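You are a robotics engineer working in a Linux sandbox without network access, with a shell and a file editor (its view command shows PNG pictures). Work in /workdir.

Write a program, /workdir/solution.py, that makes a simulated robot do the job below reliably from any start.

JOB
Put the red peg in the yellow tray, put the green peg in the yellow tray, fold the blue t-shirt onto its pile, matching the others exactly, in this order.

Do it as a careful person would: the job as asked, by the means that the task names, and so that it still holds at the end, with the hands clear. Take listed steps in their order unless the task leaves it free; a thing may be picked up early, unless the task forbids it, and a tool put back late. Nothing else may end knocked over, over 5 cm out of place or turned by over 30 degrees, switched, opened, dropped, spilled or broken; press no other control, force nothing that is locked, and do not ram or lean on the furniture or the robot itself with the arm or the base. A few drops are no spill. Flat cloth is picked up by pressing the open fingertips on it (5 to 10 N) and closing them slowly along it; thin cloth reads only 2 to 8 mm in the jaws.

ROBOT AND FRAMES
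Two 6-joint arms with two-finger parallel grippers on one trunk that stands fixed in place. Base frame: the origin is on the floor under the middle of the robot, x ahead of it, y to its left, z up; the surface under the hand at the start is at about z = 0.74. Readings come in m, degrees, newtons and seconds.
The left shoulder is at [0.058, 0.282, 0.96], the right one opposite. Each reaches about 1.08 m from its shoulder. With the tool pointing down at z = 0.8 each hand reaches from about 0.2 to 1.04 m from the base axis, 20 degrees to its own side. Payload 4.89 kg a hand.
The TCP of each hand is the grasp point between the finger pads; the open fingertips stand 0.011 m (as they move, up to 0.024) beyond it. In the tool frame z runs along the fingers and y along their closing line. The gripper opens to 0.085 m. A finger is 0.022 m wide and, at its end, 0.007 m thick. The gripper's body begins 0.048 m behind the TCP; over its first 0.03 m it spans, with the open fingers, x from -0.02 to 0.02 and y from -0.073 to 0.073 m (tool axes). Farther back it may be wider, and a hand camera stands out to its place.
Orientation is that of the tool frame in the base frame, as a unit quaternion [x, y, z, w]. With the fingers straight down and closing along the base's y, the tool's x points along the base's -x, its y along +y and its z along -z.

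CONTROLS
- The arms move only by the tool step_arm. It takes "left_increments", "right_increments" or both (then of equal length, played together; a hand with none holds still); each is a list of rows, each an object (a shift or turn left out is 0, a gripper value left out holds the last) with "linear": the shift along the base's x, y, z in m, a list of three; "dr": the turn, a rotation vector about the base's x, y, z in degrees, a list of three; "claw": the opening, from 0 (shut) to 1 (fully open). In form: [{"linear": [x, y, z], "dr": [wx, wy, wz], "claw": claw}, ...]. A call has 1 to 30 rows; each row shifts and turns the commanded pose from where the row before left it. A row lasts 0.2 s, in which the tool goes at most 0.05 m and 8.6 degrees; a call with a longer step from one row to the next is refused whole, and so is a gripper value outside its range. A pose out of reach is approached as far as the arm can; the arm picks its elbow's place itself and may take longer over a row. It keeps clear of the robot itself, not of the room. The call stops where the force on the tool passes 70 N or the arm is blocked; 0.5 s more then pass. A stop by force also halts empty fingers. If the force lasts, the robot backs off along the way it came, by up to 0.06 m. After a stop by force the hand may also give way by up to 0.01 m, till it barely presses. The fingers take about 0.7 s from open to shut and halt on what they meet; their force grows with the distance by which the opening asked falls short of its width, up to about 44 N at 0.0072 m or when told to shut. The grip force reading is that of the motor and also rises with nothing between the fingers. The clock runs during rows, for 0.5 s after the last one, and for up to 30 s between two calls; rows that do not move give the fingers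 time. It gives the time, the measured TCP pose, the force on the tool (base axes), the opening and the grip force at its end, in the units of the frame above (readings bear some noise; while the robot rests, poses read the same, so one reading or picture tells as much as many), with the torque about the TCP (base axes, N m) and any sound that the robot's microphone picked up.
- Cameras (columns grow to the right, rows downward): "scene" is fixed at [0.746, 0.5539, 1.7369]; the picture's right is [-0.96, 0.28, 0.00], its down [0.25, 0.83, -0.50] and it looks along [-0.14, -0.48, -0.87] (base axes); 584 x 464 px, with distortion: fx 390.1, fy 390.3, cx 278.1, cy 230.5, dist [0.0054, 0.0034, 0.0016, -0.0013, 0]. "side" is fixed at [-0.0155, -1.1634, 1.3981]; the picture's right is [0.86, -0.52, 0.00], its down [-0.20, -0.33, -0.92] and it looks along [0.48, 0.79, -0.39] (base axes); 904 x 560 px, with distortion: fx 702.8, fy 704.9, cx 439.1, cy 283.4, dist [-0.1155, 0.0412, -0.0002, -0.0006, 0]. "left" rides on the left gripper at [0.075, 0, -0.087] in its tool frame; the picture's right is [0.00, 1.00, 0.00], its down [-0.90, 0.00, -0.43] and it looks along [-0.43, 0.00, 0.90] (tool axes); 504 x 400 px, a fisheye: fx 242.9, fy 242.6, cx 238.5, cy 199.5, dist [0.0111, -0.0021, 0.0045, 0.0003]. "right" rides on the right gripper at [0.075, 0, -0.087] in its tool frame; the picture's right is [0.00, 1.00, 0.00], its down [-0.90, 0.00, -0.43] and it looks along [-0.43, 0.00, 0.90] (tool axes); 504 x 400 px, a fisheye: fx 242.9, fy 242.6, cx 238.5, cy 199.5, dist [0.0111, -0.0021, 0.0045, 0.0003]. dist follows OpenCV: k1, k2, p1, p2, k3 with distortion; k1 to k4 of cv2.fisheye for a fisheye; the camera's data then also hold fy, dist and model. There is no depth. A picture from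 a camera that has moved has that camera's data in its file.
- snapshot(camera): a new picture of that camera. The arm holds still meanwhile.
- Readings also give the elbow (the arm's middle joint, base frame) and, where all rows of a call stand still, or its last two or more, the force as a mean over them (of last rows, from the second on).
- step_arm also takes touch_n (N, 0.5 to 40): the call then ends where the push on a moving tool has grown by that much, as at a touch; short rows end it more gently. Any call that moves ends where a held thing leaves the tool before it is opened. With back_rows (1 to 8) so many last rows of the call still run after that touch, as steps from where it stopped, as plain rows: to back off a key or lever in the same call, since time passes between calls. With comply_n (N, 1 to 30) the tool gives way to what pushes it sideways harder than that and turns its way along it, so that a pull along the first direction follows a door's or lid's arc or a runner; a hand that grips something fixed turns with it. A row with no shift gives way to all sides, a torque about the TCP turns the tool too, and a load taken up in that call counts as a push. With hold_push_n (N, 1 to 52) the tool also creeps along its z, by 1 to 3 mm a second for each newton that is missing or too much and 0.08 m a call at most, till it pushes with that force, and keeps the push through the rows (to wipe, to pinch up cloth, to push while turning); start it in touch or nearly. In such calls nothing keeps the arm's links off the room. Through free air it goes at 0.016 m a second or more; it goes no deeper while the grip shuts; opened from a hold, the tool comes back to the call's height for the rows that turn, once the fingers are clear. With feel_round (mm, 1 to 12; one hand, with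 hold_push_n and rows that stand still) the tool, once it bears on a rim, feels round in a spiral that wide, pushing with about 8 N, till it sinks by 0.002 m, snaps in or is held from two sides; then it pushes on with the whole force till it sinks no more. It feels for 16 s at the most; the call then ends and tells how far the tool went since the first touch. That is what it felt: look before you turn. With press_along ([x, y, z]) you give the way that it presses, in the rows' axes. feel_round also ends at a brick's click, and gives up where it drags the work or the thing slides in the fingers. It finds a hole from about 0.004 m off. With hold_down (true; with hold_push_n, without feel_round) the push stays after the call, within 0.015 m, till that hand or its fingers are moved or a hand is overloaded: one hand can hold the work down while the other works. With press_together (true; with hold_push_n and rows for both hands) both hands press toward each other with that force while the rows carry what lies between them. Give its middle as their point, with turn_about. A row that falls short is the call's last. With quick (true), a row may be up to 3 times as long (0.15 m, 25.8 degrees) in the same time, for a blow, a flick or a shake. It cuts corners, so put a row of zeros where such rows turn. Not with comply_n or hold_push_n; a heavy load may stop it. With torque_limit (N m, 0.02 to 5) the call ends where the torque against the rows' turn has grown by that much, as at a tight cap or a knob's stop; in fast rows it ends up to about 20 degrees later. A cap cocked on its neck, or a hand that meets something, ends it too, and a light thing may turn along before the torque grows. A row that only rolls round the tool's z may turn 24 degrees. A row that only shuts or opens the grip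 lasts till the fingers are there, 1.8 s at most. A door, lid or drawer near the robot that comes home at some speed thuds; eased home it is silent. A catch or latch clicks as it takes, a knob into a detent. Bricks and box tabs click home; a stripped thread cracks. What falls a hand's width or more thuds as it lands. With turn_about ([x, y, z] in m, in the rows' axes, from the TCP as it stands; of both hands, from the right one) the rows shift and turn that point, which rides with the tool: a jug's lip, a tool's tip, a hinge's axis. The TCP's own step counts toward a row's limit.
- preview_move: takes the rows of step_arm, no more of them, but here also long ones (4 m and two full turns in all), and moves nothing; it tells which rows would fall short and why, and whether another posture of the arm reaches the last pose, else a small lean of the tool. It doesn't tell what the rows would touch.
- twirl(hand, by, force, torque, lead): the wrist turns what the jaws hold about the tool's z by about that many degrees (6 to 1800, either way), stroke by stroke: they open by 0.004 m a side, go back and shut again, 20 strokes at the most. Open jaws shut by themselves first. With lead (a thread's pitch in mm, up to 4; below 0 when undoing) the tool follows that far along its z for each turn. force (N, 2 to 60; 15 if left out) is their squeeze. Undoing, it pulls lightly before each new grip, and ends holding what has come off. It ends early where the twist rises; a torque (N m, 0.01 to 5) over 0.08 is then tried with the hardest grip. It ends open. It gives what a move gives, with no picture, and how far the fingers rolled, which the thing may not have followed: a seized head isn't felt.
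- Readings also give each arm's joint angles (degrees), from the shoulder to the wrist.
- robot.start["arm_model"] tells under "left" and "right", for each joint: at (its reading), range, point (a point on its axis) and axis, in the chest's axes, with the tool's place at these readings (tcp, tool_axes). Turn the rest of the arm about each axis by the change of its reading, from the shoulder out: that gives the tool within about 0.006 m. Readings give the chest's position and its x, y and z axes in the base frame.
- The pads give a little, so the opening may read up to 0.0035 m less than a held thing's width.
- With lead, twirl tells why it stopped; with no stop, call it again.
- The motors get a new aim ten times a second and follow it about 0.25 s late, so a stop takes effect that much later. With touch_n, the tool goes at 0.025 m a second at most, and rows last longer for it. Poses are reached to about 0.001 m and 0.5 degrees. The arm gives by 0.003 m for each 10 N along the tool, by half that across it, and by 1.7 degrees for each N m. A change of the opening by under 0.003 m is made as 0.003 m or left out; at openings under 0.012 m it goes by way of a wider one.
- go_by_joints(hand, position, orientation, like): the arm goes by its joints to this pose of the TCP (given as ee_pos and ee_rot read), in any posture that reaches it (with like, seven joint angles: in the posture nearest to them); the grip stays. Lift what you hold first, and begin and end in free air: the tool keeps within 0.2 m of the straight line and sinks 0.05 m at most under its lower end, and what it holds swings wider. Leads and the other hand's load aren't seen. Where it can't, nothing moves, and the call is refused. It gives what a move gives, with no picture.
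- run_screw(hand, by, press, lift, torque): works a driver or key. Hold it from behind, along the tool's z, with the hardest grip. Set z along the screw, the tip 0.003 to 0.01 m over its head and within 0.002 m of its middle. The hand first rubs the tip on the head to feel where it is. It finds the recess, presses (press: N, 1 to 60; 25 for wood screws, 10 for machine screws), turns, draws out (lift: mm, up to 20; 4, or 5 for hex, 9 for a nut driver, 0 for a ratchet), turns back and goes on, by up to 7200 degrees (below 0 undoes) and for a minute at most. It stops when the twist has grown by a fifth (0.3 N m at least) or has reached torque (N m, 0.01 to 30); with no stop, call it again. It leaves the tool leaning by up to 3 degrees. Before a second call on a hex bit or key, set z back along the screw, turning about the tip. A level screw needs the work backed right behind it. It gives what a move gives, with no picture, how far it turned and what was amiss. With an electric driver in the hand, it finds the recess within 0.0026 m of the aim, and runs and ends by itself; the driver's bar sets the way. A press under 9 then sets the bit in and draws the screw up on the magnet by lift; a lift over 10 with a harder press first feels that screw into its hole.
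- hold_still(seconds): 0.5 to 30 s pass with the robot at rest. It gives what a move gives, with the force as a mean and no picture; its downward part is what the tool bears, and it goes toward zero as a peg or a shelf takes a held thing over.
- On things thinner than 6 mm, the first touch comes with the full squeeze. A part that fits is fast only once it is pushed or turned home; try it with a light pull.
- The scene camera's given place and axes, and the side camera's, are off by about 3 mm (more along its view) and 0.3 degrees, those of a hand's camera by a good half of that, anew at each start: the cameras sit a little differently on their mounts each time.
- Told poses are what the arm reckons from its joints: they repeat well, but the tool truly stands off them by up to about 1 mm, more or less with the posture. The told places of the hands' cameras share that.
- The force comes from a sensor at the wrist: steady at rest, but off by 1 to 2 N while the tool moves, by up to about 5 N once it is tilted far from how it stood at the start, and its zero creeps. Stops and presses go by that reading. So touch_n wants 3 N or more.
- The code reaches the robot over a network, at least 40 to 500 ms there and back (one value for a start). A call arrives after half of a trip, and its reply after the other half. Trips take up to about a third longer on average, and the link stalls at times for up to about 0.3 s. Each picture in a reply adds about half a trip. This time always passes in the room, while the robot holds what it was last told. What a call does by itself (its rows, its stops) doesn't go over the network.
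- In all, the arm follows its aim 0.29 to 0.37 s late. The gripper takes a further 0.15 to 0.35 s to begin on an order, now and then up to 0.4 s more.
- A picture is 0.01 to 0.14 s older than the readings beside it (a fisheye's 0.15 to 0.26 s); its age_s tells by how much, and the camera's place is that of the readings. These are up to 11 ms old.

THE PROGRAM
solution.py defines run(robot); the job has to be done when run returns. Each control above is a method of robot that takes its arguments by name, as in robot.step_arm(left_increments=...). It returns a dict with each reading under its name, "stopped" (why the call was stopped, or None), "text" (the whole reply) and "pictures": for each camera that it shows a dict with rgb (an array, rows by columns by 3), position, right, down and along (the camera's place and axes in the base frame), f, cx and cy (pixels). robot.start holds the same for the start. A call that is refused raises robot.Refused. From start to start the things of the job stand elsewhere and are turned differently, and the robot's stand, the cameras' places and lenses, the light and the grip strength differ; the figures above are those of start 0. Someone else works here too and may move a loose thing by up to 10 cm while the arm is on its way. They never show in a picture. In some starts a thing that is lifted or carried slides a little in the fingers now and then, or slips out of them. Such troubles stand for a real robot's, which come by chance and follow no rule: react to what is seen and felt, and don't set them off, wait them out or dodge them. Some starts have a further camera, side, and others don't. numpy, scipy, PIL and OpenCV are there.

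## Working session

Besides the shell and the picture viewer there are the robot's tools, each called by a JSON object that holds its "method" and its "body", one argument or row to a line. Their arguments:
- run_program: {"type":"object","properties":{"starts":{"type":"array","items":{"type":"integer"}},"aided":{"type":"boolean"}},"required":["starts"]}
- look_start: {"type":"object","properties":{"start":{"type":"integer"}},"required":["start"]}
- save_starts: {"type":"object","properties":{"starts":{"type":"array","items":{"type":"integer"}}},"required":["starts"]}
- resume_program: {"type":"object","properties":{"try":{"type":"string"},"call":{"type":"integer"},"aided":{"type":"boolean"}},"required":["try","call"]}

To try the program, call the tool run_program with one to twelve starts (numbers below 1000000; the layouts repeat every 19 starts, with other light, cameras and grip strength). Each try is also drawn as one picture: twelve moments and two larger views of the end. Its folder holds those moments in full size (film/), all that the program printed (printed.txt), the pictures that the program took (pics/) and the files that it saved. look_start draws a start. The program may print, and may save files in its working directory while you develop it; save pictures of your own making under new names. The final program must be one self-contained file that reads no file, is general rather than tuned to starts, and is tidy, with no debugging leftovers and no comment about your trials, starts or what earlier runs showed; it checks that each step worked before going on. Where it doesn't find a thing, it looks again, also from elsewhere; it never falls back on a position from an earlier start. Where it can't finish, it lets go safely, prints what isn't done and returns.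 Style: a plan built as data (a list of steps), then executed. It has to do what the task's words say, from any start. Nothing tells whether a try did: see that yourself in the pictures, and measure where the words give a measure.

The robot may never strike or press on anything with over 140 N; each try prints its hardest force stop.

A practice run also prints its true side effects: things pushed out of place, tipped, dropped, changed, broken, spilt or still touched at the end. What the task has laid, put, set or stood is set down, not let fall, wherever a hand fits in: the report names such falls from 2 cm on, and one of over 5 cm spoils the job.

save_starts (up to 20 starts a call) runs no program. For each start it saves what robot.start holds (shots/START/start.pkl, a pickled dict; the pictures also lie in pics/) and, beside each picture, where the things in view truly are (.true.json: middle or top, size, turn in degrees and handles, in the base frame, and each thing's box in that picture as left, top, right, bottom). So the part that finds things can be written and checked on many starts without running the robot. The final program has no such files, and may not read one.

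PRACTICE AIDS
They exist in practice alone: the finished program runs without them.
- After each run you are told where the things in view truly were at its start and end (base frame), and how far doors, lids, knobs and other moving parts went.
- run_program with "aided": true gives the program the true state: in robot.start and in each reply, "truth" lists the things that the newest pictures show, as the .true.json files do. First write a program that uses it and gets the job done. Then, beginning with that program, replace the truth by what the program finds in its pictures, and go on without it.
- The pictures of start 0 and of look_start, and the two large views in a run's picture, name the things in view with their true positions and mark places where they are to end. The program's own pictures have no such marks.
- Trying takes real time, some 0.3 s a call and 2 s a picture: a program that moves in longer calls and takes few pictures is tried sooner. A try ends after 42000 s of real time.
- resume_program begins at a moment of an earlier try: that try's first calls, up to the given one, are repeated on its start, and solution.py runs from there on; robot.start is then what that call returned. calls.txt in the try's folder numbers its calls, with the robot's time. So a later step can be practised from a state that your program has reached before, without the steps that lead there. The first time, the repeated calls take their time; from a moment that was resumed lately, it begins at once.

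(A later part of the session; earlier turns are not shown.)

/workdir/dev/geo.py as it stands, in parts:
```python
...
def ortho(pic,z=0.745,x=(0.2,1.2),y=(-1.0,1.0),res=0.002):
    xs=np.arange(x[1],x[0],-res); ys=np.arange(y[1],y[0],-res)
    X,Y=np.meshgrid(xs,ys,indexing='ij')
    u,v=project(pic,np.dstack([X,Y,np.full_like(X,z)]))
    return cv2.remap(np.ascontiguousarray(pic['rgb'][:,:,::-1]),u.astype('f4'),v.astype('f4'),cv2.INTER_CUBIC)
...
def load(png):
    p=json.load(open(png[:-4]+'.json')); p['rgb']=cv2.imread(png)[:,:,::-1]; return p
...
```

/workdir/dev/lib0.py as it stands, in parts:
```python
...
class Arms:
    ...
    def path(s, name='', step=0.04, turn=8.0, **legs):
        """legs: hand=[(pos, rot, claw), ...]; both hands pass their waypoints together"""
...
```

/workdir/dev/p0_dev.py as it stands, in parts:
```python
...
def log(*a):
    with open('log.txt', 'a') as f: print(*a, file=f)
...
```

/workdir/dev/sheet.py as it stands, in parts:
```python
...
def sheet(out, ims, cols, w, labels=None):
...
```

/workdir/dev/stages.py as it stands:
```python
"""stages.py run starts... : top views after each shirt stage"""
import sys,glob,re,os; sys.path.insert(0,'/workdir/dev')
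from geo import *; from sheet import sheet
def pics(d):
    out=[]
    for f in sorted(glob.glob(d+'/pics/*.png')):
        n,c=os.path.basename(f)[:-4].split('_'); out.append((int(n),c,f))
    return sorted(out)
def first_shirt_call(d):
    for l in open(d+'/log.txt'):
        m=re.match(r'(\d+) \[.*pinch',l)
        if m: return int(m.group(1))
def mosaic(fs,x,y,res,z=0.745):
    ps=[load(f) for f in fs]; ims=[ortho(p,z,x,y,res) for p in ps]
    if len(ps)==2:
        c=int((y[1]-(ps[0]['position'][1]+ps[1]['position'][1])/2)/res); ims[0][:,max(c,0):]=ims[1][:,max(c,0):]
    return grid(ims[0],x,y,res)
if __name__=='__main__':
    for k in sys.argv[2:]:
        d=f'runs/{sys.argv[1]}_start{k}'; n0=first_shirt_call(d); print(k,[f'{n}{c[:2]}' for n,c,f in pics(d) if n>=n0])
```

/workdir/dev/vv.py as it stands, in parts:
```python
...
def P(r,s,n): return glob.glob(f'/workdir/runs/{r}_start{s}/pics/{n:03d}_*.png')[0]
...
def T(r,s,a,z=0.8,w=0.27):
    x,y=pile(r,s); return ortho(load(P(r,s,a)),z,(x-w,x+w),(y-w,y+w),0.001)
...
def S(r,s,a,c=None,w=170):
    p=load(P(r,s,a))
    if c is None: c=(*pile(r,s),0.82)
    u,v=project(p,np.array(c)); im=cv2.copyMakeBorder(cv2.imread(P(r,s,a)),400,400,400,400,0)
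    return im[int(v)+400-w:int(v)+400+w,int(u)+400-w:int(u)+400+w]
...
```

```bash
cd /workdir/dev && cat >> vv.py <<'E'
def snaps(r,s,stage):
    """(number, camera) of the pictures taken in a stage"""
    on=False; calls=[]; allc=[]
    for l in open(f'/workdir/runs/{r}_start{s}/log.txt'):
        if l.startswith('STAGE'): on=l.split()[1]==stage
        m=re.match(r'(\d+) snap (\w+)',l)
        if m: allc.append((on,m.group(2)))
    ps=[p for p in pics(f'/workdir/runs/{r}_start{s}') if p[0]>0]
    ps=ps[len(ps)-len(allc):]
    return [(p[0],p[1]) for p,(o,c) in zip(ps,allc) if o]
def grid_of(ims,cols,w=500,out='/tmp/a.png'):
    import os
    if os.path.exists(out): os.remove(out)
    sheet(out,ims,cols,w)
E
cat > v1.py <<'E'
from vv import *
ims=[]
for s in (0,1,17,4,9,16):
    sn=snaps('017',s,'lay_on_pile'); print(s,sn)
    ims.append(T('017',s,[n for n,c in sn if c=='right'][-1]))
grid_of(ims,3,540)
E
python3 v1.py
```

```text
0 [(148, 'left'), (149, 'right'), (150, 'side'), (154, 'left'), (155, 'right'), (157, 'side'), (159, 'side'), (161, 'scene'), (162, 'side'), (164, 'scene'), (165, 'side'), (168, 'right'), (169, 'scene'), (170, 'side')]
1 [(156, 'left'), (157, 'right'), (158, 'side'), (162, 'left'), (163, 'right'), (165, 'side'), (167, 'side'), (169, 'scene'), (170, 'side'), (172, 'scene'), (173, 'side'), (176, 'right'), (177, 'scene'), (178, 'side')]
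17 [(137, 'left'), (138, 'right'), (139, 'side'), (143, 'left'), (144, 'right'), (147, 'side'), (150, 'side'), (152, 'scene'), (153, 'side'), (155, 'scene'), (156, 'side'), (159, 'right'), (160, 'scene'), (161, 'side')]
4 [(158, 'left'), (159, 'right'), (160, 'side'), (163, 'left'), (164, 'right'), (167, 'side'), (169, 'side'), (171, 'scene'), (172, 'side'), (174, 'scene'), (175, 'side'), (178, 'right'), (179, 'scene'), (180, 'side')]
9 [(137, 'left'), (138, 'right'), (139, 'side'), (142, 'left'), (143, 'right'), (145, 'side'), (148, 'side'), (150, 'scene'), (151, 'side'), (153, 'scene'), (154, 'side'), (157, 'right'), (158, 'scene'), (159, 'side')]
16 [(151, 'left'), (152, 'right'), (153, 'side'), (156, 'left'), (157, 'right'), (159, 'side'), (162, 'side'), (164, 'scene'), (165, 'side'), (167, 'scene'), (168, 'side'), (171, 'right'), (172, 'scene'), (173, 'side')]
```

View /tmp/a.png

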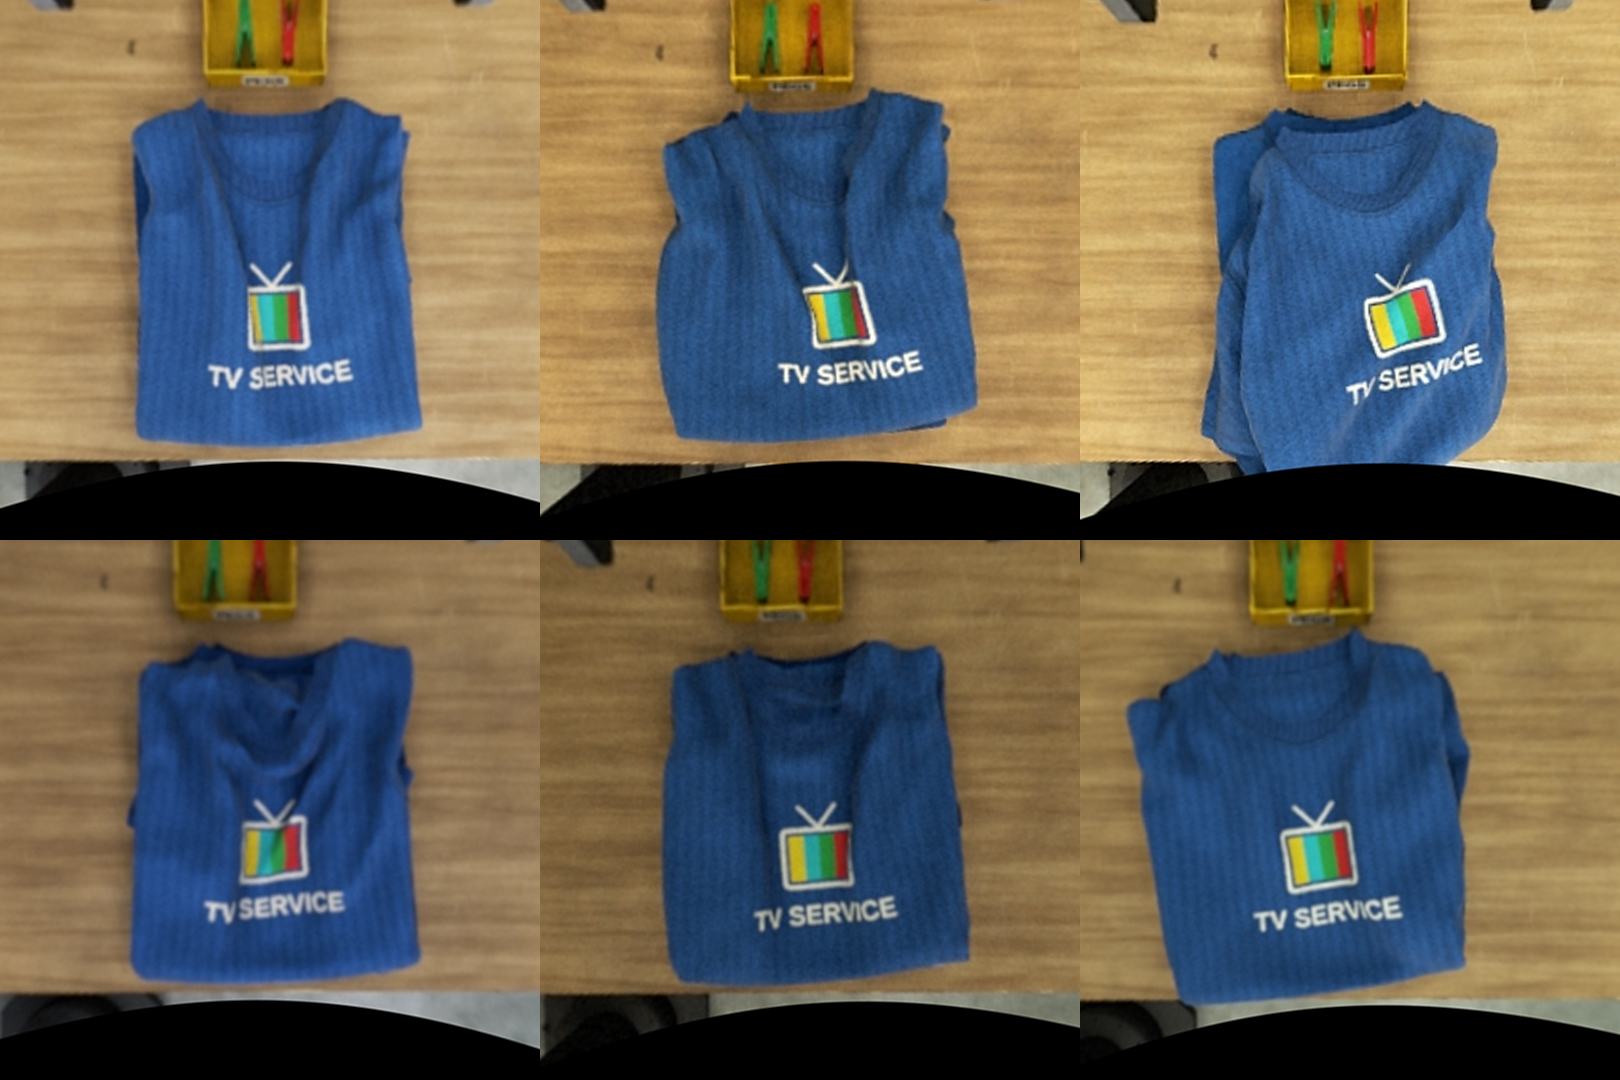

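```bash
cd /workdir/dev && cat > v1.py <<'E'
from vv import *
ims=[]
for s in (0,1,17,4,9,16):
    sn=snaps('017',s,'slide_bundle') or snaps('017',s,'lay_on_pile')
    ims.append(ortho(load(P('017',s,sn[1][0])),0.76,(0.33,0.80),(-0.34,0.13),0.001))
grid_of(ims,3,520)
ims=[]
for s in (0,1,17,4,9,16):
    sn=[n for n,c in snaps('017',s,'fold_in_half') if c=='side']; s2=[n for n,c in (snaps('017',s,'slide_bundle') or snaps('017',s,'lay_on_pile')) if c=='side']
    ims+=[S('017',s,sn[1],(0.55,0.12,0.98),110),S('017',s,sn[2],(0.55,-0.2,0.78),110),S('017',s,s2[0],(0.55,-0.2,0.78),110)]
grid_of(ims,6,330,'/tmp/b.png')
E
python3 v1.py
```

```text
(no output)
```

View /tmp/a.png

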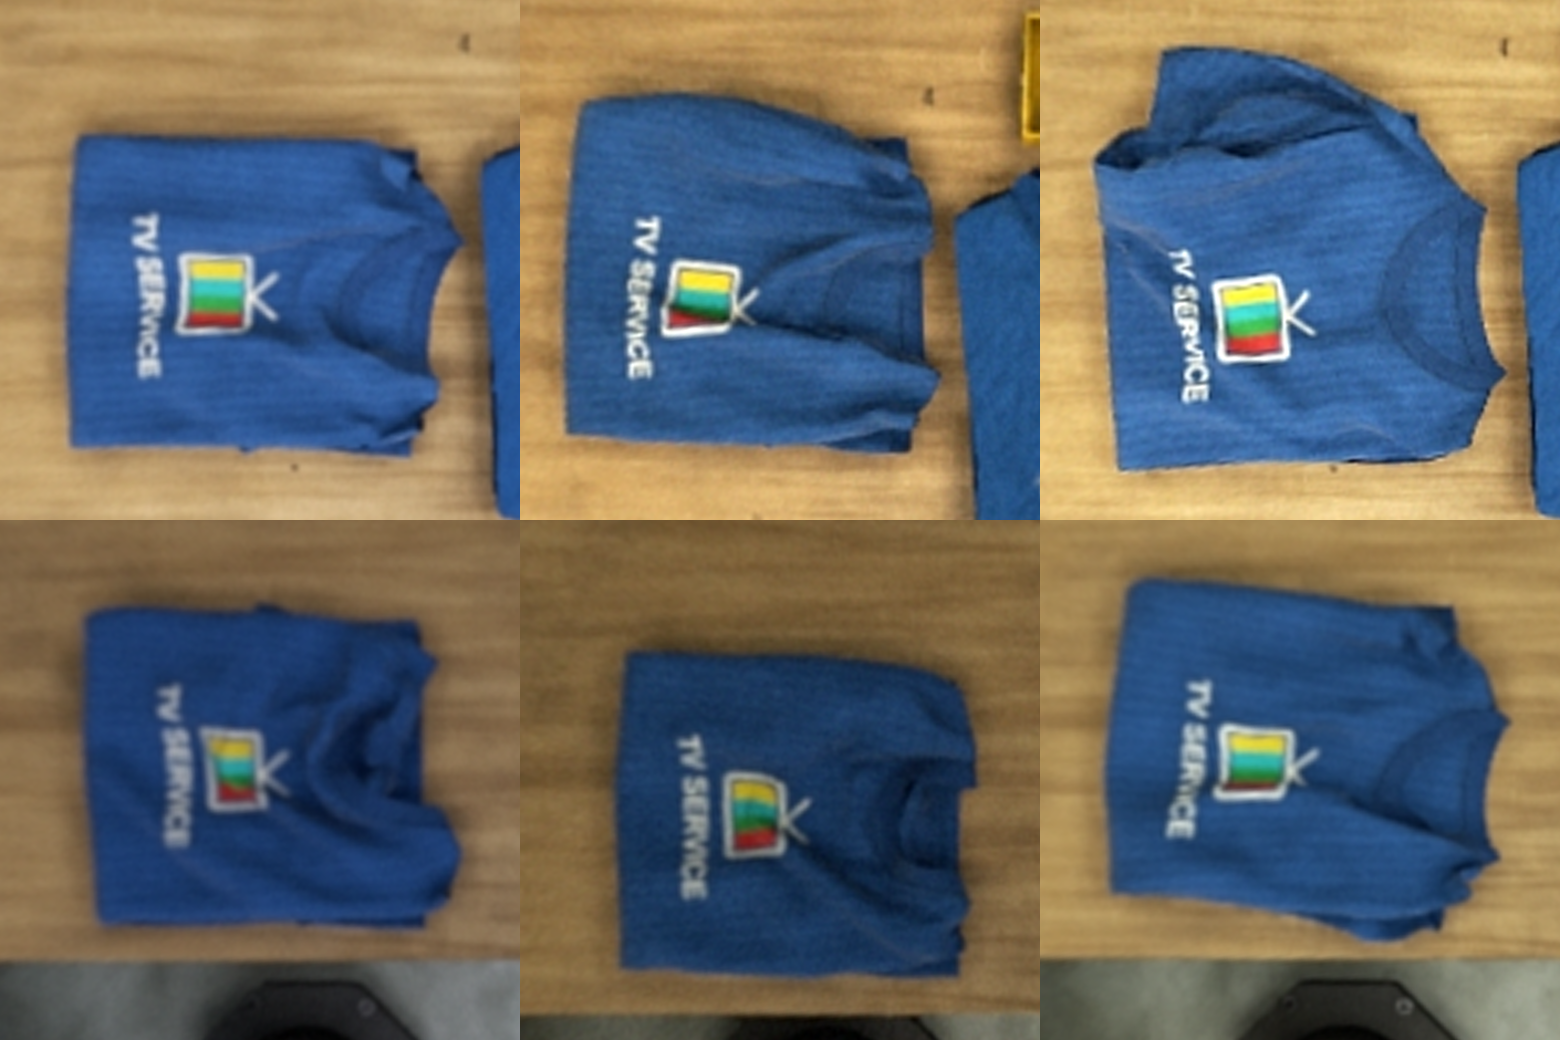

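View /tmp/b.png

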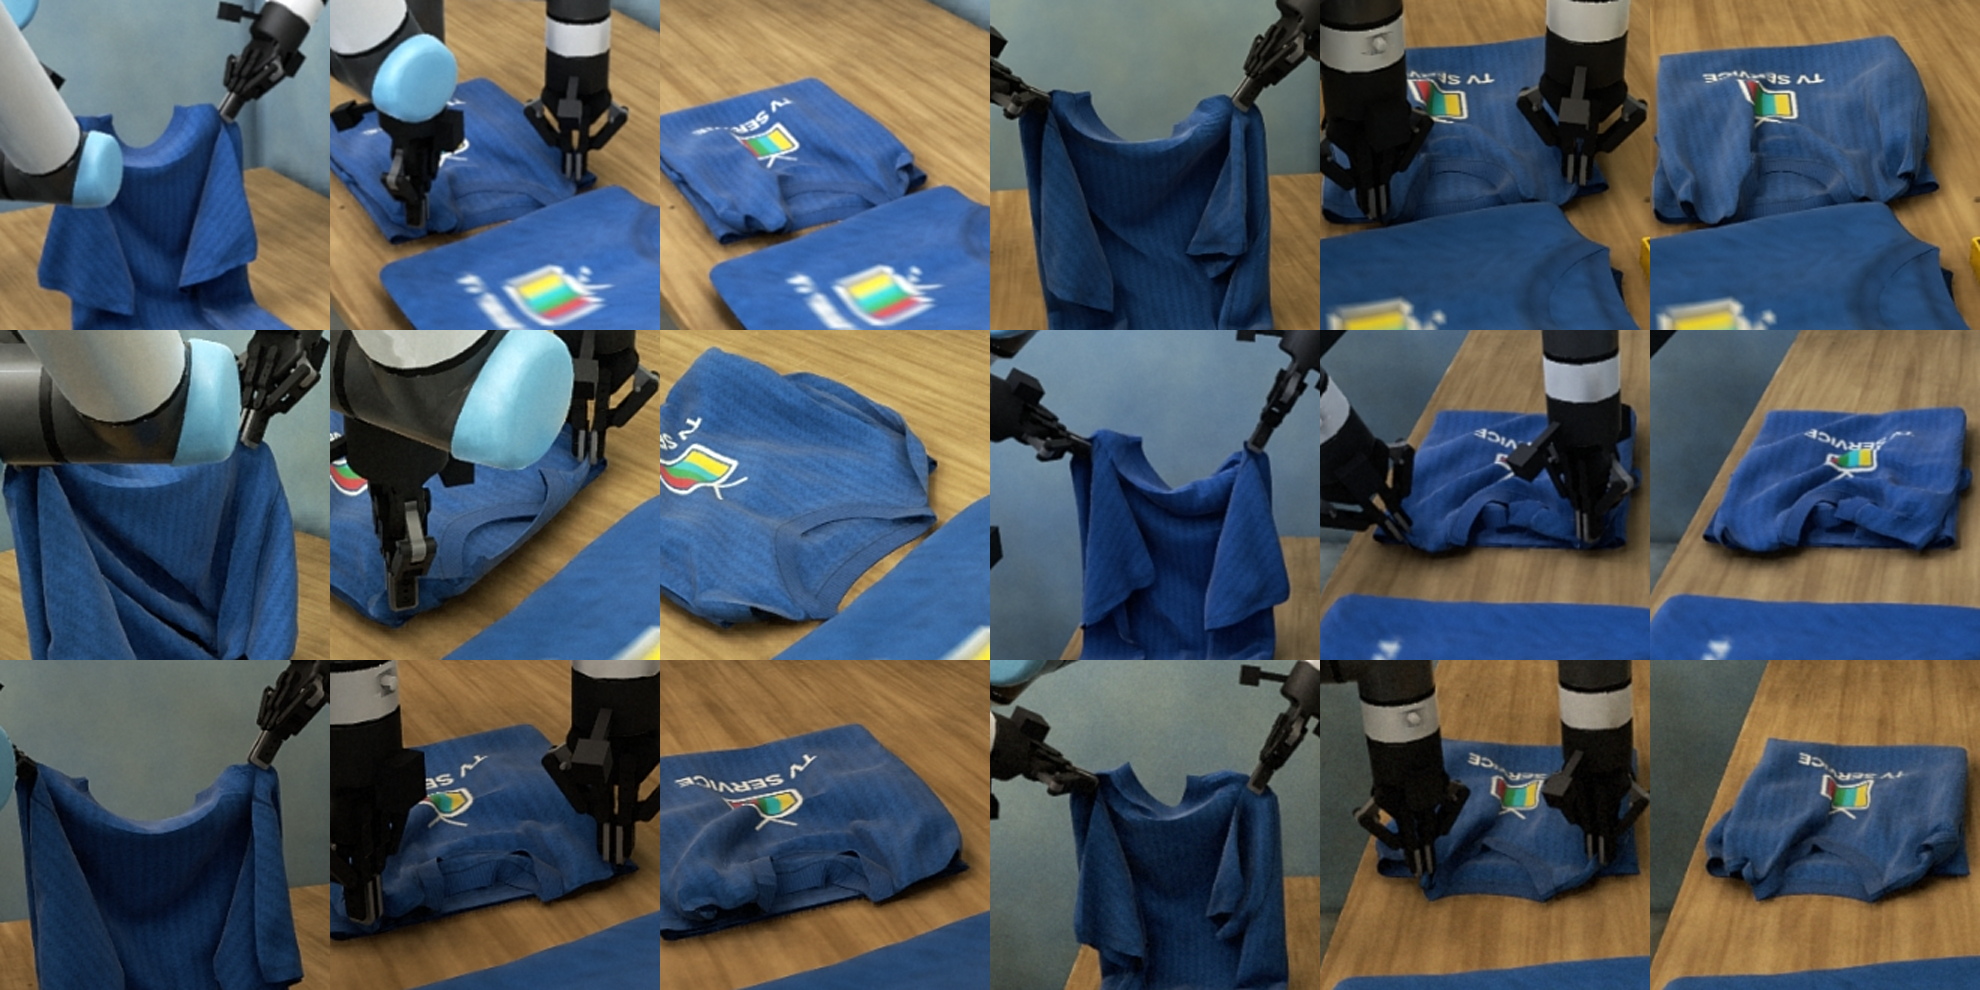

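```bash
cd /workdir/dev && cat >> vv.py <<'E'
def stage_tops(r,s,stages=('fold_first_side','fold_second_side','fold_in_half'),x=(0.28,1.05),y=(-0.35,0.55)):
    out=[]
    for st in stages:
        sn=snaps(r,s,st)
        out.append(mosaic([P(r,s,sn[0][0]),P(r,s,sn[1][0])],x,y,0.0015) if len(sn)>1 else np.zeros((513,600,3),'u1'))
    return out
E
cat > v1.py <<'E'
from vv import *
ims=[stage_tops('017',s) for s in (0,1,17,4,9,16)]
grid_of([i[k] for i in ims[:3] for k in range(3)],3,560)
grid_of([i[k] for i in ims[3:] for k in range(3)],3,560,'/tmp/b.png')
E
python3 v1.py; cd ..; for s in 0 1 17 4 9 16; do echo "== $s"; grep -v '^     T ' runs/017_start$s/log.txt | sed -n '/STAGE spread/,/STAGE slide/p' | grep -E '^   (flat|one side|strip)|rows=4|tighten|SHORT' | sed -E 's/ \[[0-9., -]+\] Fz/ Fz/g; s/stop=None//' | cut -c1-220; done
```

```text
== 0
69 [pinch<spread_shirt] t=117.0 rows=4 wall=232  | l Fz 8.8 w 0.0044 ff 13.2 | r Fz 8.2 w 0.004 ff 13.9
70 [tighten<pinch<spread_shirt] t=118.0 rows=1 wall=39  | l Fz -0.1 w 0.0044 ff 12.7 | r Fz 0.6 w 0.004 ff 13.6
78 [pinch<spread_shirt] t=137.0 rows=4 wall=101  | l Fz -0.2 w 0.004 ff 12.1 | r Fz 10.2 w 0.0048 ff 43.7
   flat [0.571 0.412] 88.8 0.92 side 82.6 [-0.665 -0.193] 0.286
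88 [pinch<fold_first_side] t=164.1 rows=4 wall=182  | l Fz 8.9 w 0.0044 ff 13.7 | r Fz 6.7 w 0.0036 ff 16.0
89 [tighten<pinch<fold_first_side] t=165.1 rows=1 wall=34  | l Fz -0.2 w 0.004 ff 13.4 | r Fz 7.0 w 0.0036 ff 16.0
   one side [0.515 0.431] 90.6 0.94 fold 89.6 [ 0.002 -0.124] sleeve [-0.153 -0.176] corner [-0.628 -0.074] 0.261
99 [pinch<fold_second_side] t=190.7 rows=4 wall=248  | l Fz 7.5 w 0.004 ff 8.3 | r Fz 7.4 w 0.0044 ff 26.3
100 [tighten<pinch<fold_second_side] t=191.7 rows=1 wall=47  | l Fz -0.2 w 0.004 ff 8.4 | r Fz 7.4 w 0.0044 ff 26.9
   strip [0.53  0.429] 88.2 0.93 [90.0, 90.0] [0.    0.002] widths [[-0.146, 0.147], [-0.136, 0.138], [-0.136, 0.138], [-0.138, 0.138], [-0.136, 0.141]]
112 [scoop<fold_in_half] t=214.0 rows=4 wall=363  | l Fz 6.9 w 0.0048 ff 8.7 | r Fz 4.4 w 0.0036 ff 43.4
113 [tighten<scoop<fold_in_half] t=215.2 rows=1 wall=60  | l Fz -0.5 w 0.0044 ff 8.5 | r Fz 4.6 w 0.0036 ff 43.7
== 1
69 [pinch<spread_shirt] t=124.8 rows=4 wall=235  | l Fz 9.6 w 0.004 ff 8.1 | r Fz 9.0 w 0.0036 ff 44.7
70 [tighten<pinch<spread_shirt] t=126.1 rows=2 wall=49  | l Fz -0.9 w 0.004 ff 7.1 | r Fz 9.2 w 0.0036 ff 44.6
78 [pinch<spread_shirt] t=144.2 rows=4 wall=60  | l Fz -1.5 w 0.0036 ff 6.2 | r Fz 11.7 w 0.0044 ff 44.9
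   flat [0.555 0.4  ] 91.6 0.89 side 88.0 [-0.65  -0.202] 0.29
88 [pinch<fold_first_side] t=173.2 rows=4 wall=177  | l Fz 5.8 w 0.0036 ff 14.1 | r Fz 8.5 w 0.004 ff 15.6
89 [tighten<pinch<fold_first_side] t=174.5 rows=2 wall=43  | l Fz -0.7 w 0.0036 ff 13.6 | r Fz 8.7 w 0.004 ff 15.3
   one side [0.515 0.451] 92.4 0.93 fold 88.1 [ 0.008 -0.099] sleeve [-0.139 -0.149] corner [-0.606 -0.073] 0.254
99 [pinch<fold_second_side] t=201.0 rows=4 wall=245  | l Fz 5.4 w 0.0036 ff 12.2 | r Fz 7.7 w 0.0036 ff 45.2
100 [tighten<pinch<fold_second_side] t=202.3 rows=2 wall=68  | l Fz -0.1 w 0.0036 ff 12.4 | r Fz 7.8 w 0.0036 ff 44.4
   strip [0.52 0.45] 91.0 0.93 [88.6, 90.0] [-0.001  0.03 ] widths [[-0.151, 0.168], [-0.143, 0.144], [-0.142, 0.14], [-0.146, 0.137], [-0.136, 0.143]]
112 [scoop<fold_in_half] t=226.4 rows=4 wall=374  | l Fz 5.4 w 0.0048 ff 45.4 | r Fz 2.2 w 0.0032 ff 20.1
== 17
57 [pinch<spread_shirt] t=122.0 rows=4 wall=236  | l Fz 10.3 w 0.0039 ff 8.3 | r Fz 6.6 w 0.0035 ff 44.5
58 [tighten<pinch<spread_shirt] t=123.7 rows=2 wall=62  | l Fz 0.7 w 0.0039 ff 7.9 | r Fz 6.7 w 0.0035 ff 44.2
66 [pinch<spread_shirt] t=146.5 rows=4 wall=106  | l Fz 1.2 w 0.0039 ff 6.7 | r Fz 4.7 w 0.0043 ff 45.0
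   flat [0.565 0.425] 92.0 0.96 side 89.0 [-0.665 -0.211] 0.305
76 [pinch<fold_first_side] t=179.4 rows=4 wall=189  | l Fz 7.4 w 0.0035 ff 15.6 | r Fz 4.0 w 0.0023 ff 7.7
77 [tighten<pinch<fold_first_side] t=181.0 rows=2 wall=51  | l Fz 8.0 w 0.0035 ff 15.3 | r Fz -0.2 w 0.0023 ff 7.2
   one side [0.514 0.438] 91.7 0.95 fold 90.0 [ 0.004 -0.126] sleeve [-0.249 -0.163] corner [-0.544 -0.148] 0.262
87 [pinch<fold_second_side] t=210.9 rows=4 wall=233  | l Fz 5.2 w 0.0012 ff 44.8 | r Fz 3.6 w 0.0023 ff 11.1
88 [tighten<pinch<fold_second_side] t=212.5 rows=2 wall=69  | l Fz 5.3 w 0.0012 ff 44.7 | r Fz -0.1 w 0.0023 ff 11.2
   strip [0.524 0.434] 88.9 0.89 [92.1, 89.3] [0.    0.014] widths [[-0.126, 0.151], [-0.157, 0.147], [-0.13, 0.152], [-0.161, 0.158], [-0.159, 0.158]]
100 [scoop<fold_in_half] t=237.1 rows=4 wall=201  | l Fz 3.4 w 0.0039 ff 45.0 | r Fz 2.2 w 0.0035 ff 44.7
== 4
69 [pinch<spread_shirt] t=114.7 rows=4 wall=236  | l Fz 7.6 w 0.0028 ff 11.9 | r Fz 6.1 w 0.004 ff 37.8
70 [tighten<pinch<spread_shirt] t=115.6 rows=1 wall=37  | l Fz -0.3 w 0.0028 ff 12.2 | r Fz 6.0 w 0.004 ff 37.7
78 [pinch<spread_shirt] t=137.9 rows=4 wall=180  | l Fz 1.0 w 0.0028 ff 11.9 | r Fz 9.7 w 0.0044 ff 11.2
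79 [tighten<pinch<spread_shirt] t=138.8 rows=1 wall=26  | l Fz 0.6 w 0.0028 ff 11.6 | r Fz 0.9 w 0.0036 ff 9.9
   flat [0.6   0.409] 93.8 0.92 side 85.3 [-0.661 -0.181] 0.289
89 [pinch<fold_first_side] t=165.3 rows=4 wall=216  | l Fz 6.9 w 0.0044 ff 10.4 | r Fz 4.5 w 0.0036 ff 7.9
90 [tighten<pinch<fold_first_side] t=166.2 rows=1 wall=38  | l Fz 0.1 w 0.0044 ff 9.5 | r Fz 0.0 w 0.0036 ff 7.9
   one side [0.566 0.415] 92.1 0.94 fold 89.1 [ 0.007 -0.129] sleeve [-0.143 -0.182] corner [-0.614 -0.083] 0.265
100 [pinch<fold_second_side] t=190.9 rows=4 wall=264  | l Fz 5.9 w 0.0036 ff 11.3 | r Fz 4.4 w 0.004 ff 37.9
101 [tighten<pinch<fold_second_side] t=191.8 rows=1 wall=52  | l Fz 0.0 w 0.0032 ff 11.3 | r Fz 4.6 w 0.004 ff 37.9
   strip [0.579 0.414] 90.5 0.93 [88.7, 90.0] [-0.  0.] widths [[-0.142, 0.149], [-0.141, 0.14], [-0.14, 0.134], [-0.137, 0.137], [-0.134, 0.138]]
113 [scoop<fold_in_half] t=214.7 rows=4 wall=373  | l Fz 5.0 w 0.0032 ff 7.9 | r Fz 2.7 w 0.0048 ff 37.3
114 [tighten<scoop<fold_in_half] t=215.8 rows=1 wall=55  | l Fz 0.4 w 0.0028 ff 6.9 | r Fz 2.7 w 0.0048 ff 37.8
== 9
57 [pinch<spread_shirt] t=108.0 rows=4 wall=237  | l Fz 6.7 w 0.0059 ff 3.8 | r Fz 8.9 w 0.0039 ff 20.9
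58 [tighten<pinch<spread_shirt] t=110.0 rows=2 wall=77  | l Fz 0.1 w 0.0025 ff 20.6 | r Fz 9.2 w 0.0039 ff 20.4
66 [pinch<spread_shirt] t=133.4 rows=4 wall=167  | l Fz -0.1 w 0.0025 ff 21.4 | r Fz 8.5 w 0.0053 ff 3.5
67 [tighten<pinch<spread_shirt] t=134.7 rows=2 wall=34  | l Fz -0.1 w 0.0025 ff 20.1 | r Fz 0.3 w 0.0048 ff 2.8
   flat [0.564 0.414] 95.3 0.93 side 87.0 [-0.668 -0.179] 0.294
77 [pinch<fold_first_side] t=163.3 rows=4 wall=189  | l Fz 7.1 w 0.0053 ff 3.2 | r Fz 4.4 w 0.0031 ff 21.2
78 [tighten<pinch<fold_first_side] t=164.8 rows=2 wall=49  | l Fz 0.3 w 0.0048 ff 3.0 | r Fz 4.7 w 0.0031 ff 20.0
   one side [0.521 0.414] 90.5 0.93 fold 89.0 [ 0.003 -0.123] sleeve [-0.15  -0.179] corner [-0.634 -0.063] 0.26
88 [pinch<fold_second_side] t=194.0 rows=4 wall=275  | l Fz 5.3 w 0.0045 ff 3.8 | r Fz 6.4 w 0.0039 ff 6.5
89 [tighten<pinch<fold_second_side] t=195.3 rows=2 wall=57  | l Fz -0.1 w 0.0039 ff 3.9 | r Fz 0.2 w 0.0036 ff 6.0
   strip [0.533 0.41 ] 88.0 0.92 [88.1, 89.7] [0.    0.008] widths [[-0.145, 0.151], [-0.135, 0.139], [-0.135, 0.131], [-0.136, 0.133], [-0.129, 0.138]]
102 [tighten<scoop<fold_in_half] t=224.4 rows=2 wall=87  | l Fz 0.1 w 0.0031 ff 21.0 | r Fz 2.4 w 0.0028 ff 21.3
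== 16
60 [pinch<spread_shirt] t=104.4 rows=4 wall=212  | l Fz 9.8 w 0.0039 ff 8.3 | r Fz 8.1 w 0.0036 ff 11.9
61 [tighten<pinch<spread_shirt] t=105.4 rows=1 wall=34  | l Fz 0.9 w 0.0036 ff 6.7 | r Fz 0.0 w 0.0036 ff 12.0
69 [pinch<spread_shirt] t=127.0 rows=4 wall=171  | l Fz -0.4 w 0.0036 ff 6.4 | r Fz 10.8 w 0.0029 ff 14.4
70 [tighten<pinch<spread_shirt] t=128.0 rows=1 wall=24  | l Fz -0.4 w 0.0036 ff 6.7 | r Fz 1.1 w 0.0023 ff 14.0
   flat [0.593 0.405] 91.1 0.87 side 90.7 [-0.622 -0.227] 0.283
80 [pinch<fold_first_side] t=155.2 rows=4 wall=151  | l Fz 8.4 w 0.0039 ff 9.2 | r Fz 8.4 w 0.0039 ff 15.5
81 [tighten<pinch<fold_first_side] t=156.2 rows=1 wall=23  | l Fz 0.6 w 0.0039 ff 8.3 | r Fz 8.5 w 0.0039 ff 15.1
   one side [0.545 0.425] 93.1 0.95 fold 89.0 [ 0.007 -0.099] sleeve [-0.136 -0.156] corner [-0.612 -0.055] 0.244
91 [pinch<fold_second_side] t=182.3 rows=4 wall=189  | l Fz 10.2 w 0.0036 ff 9.5 | r Fz 8.7 w 0.0031 ff 43.0
92 [tighten<pinch<fold_second_side] t=183.3 rows=1 wall=35  | l Fz 0.8 w 0.0036 ff 9.0 | r Fz 8.9 w 0.0031 ff 43.2
   strip [0.558 0.424] 91.7 0.95 [90.4, 90.0] [-0.001  0.026] widths [[-0.145, 0.159], [-0.139, 0.147], [-0.139, 0.125], [-0.146, 0.13], [-0.143, 0.153]]
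105 [tighten<scoop<fold_in_half] t=207.5 rows=1 wall=57  | l Fz 1.0 w 0.0073 ff 8.4 | r Fz -0.7 w 0.0039 ff 7.7
```

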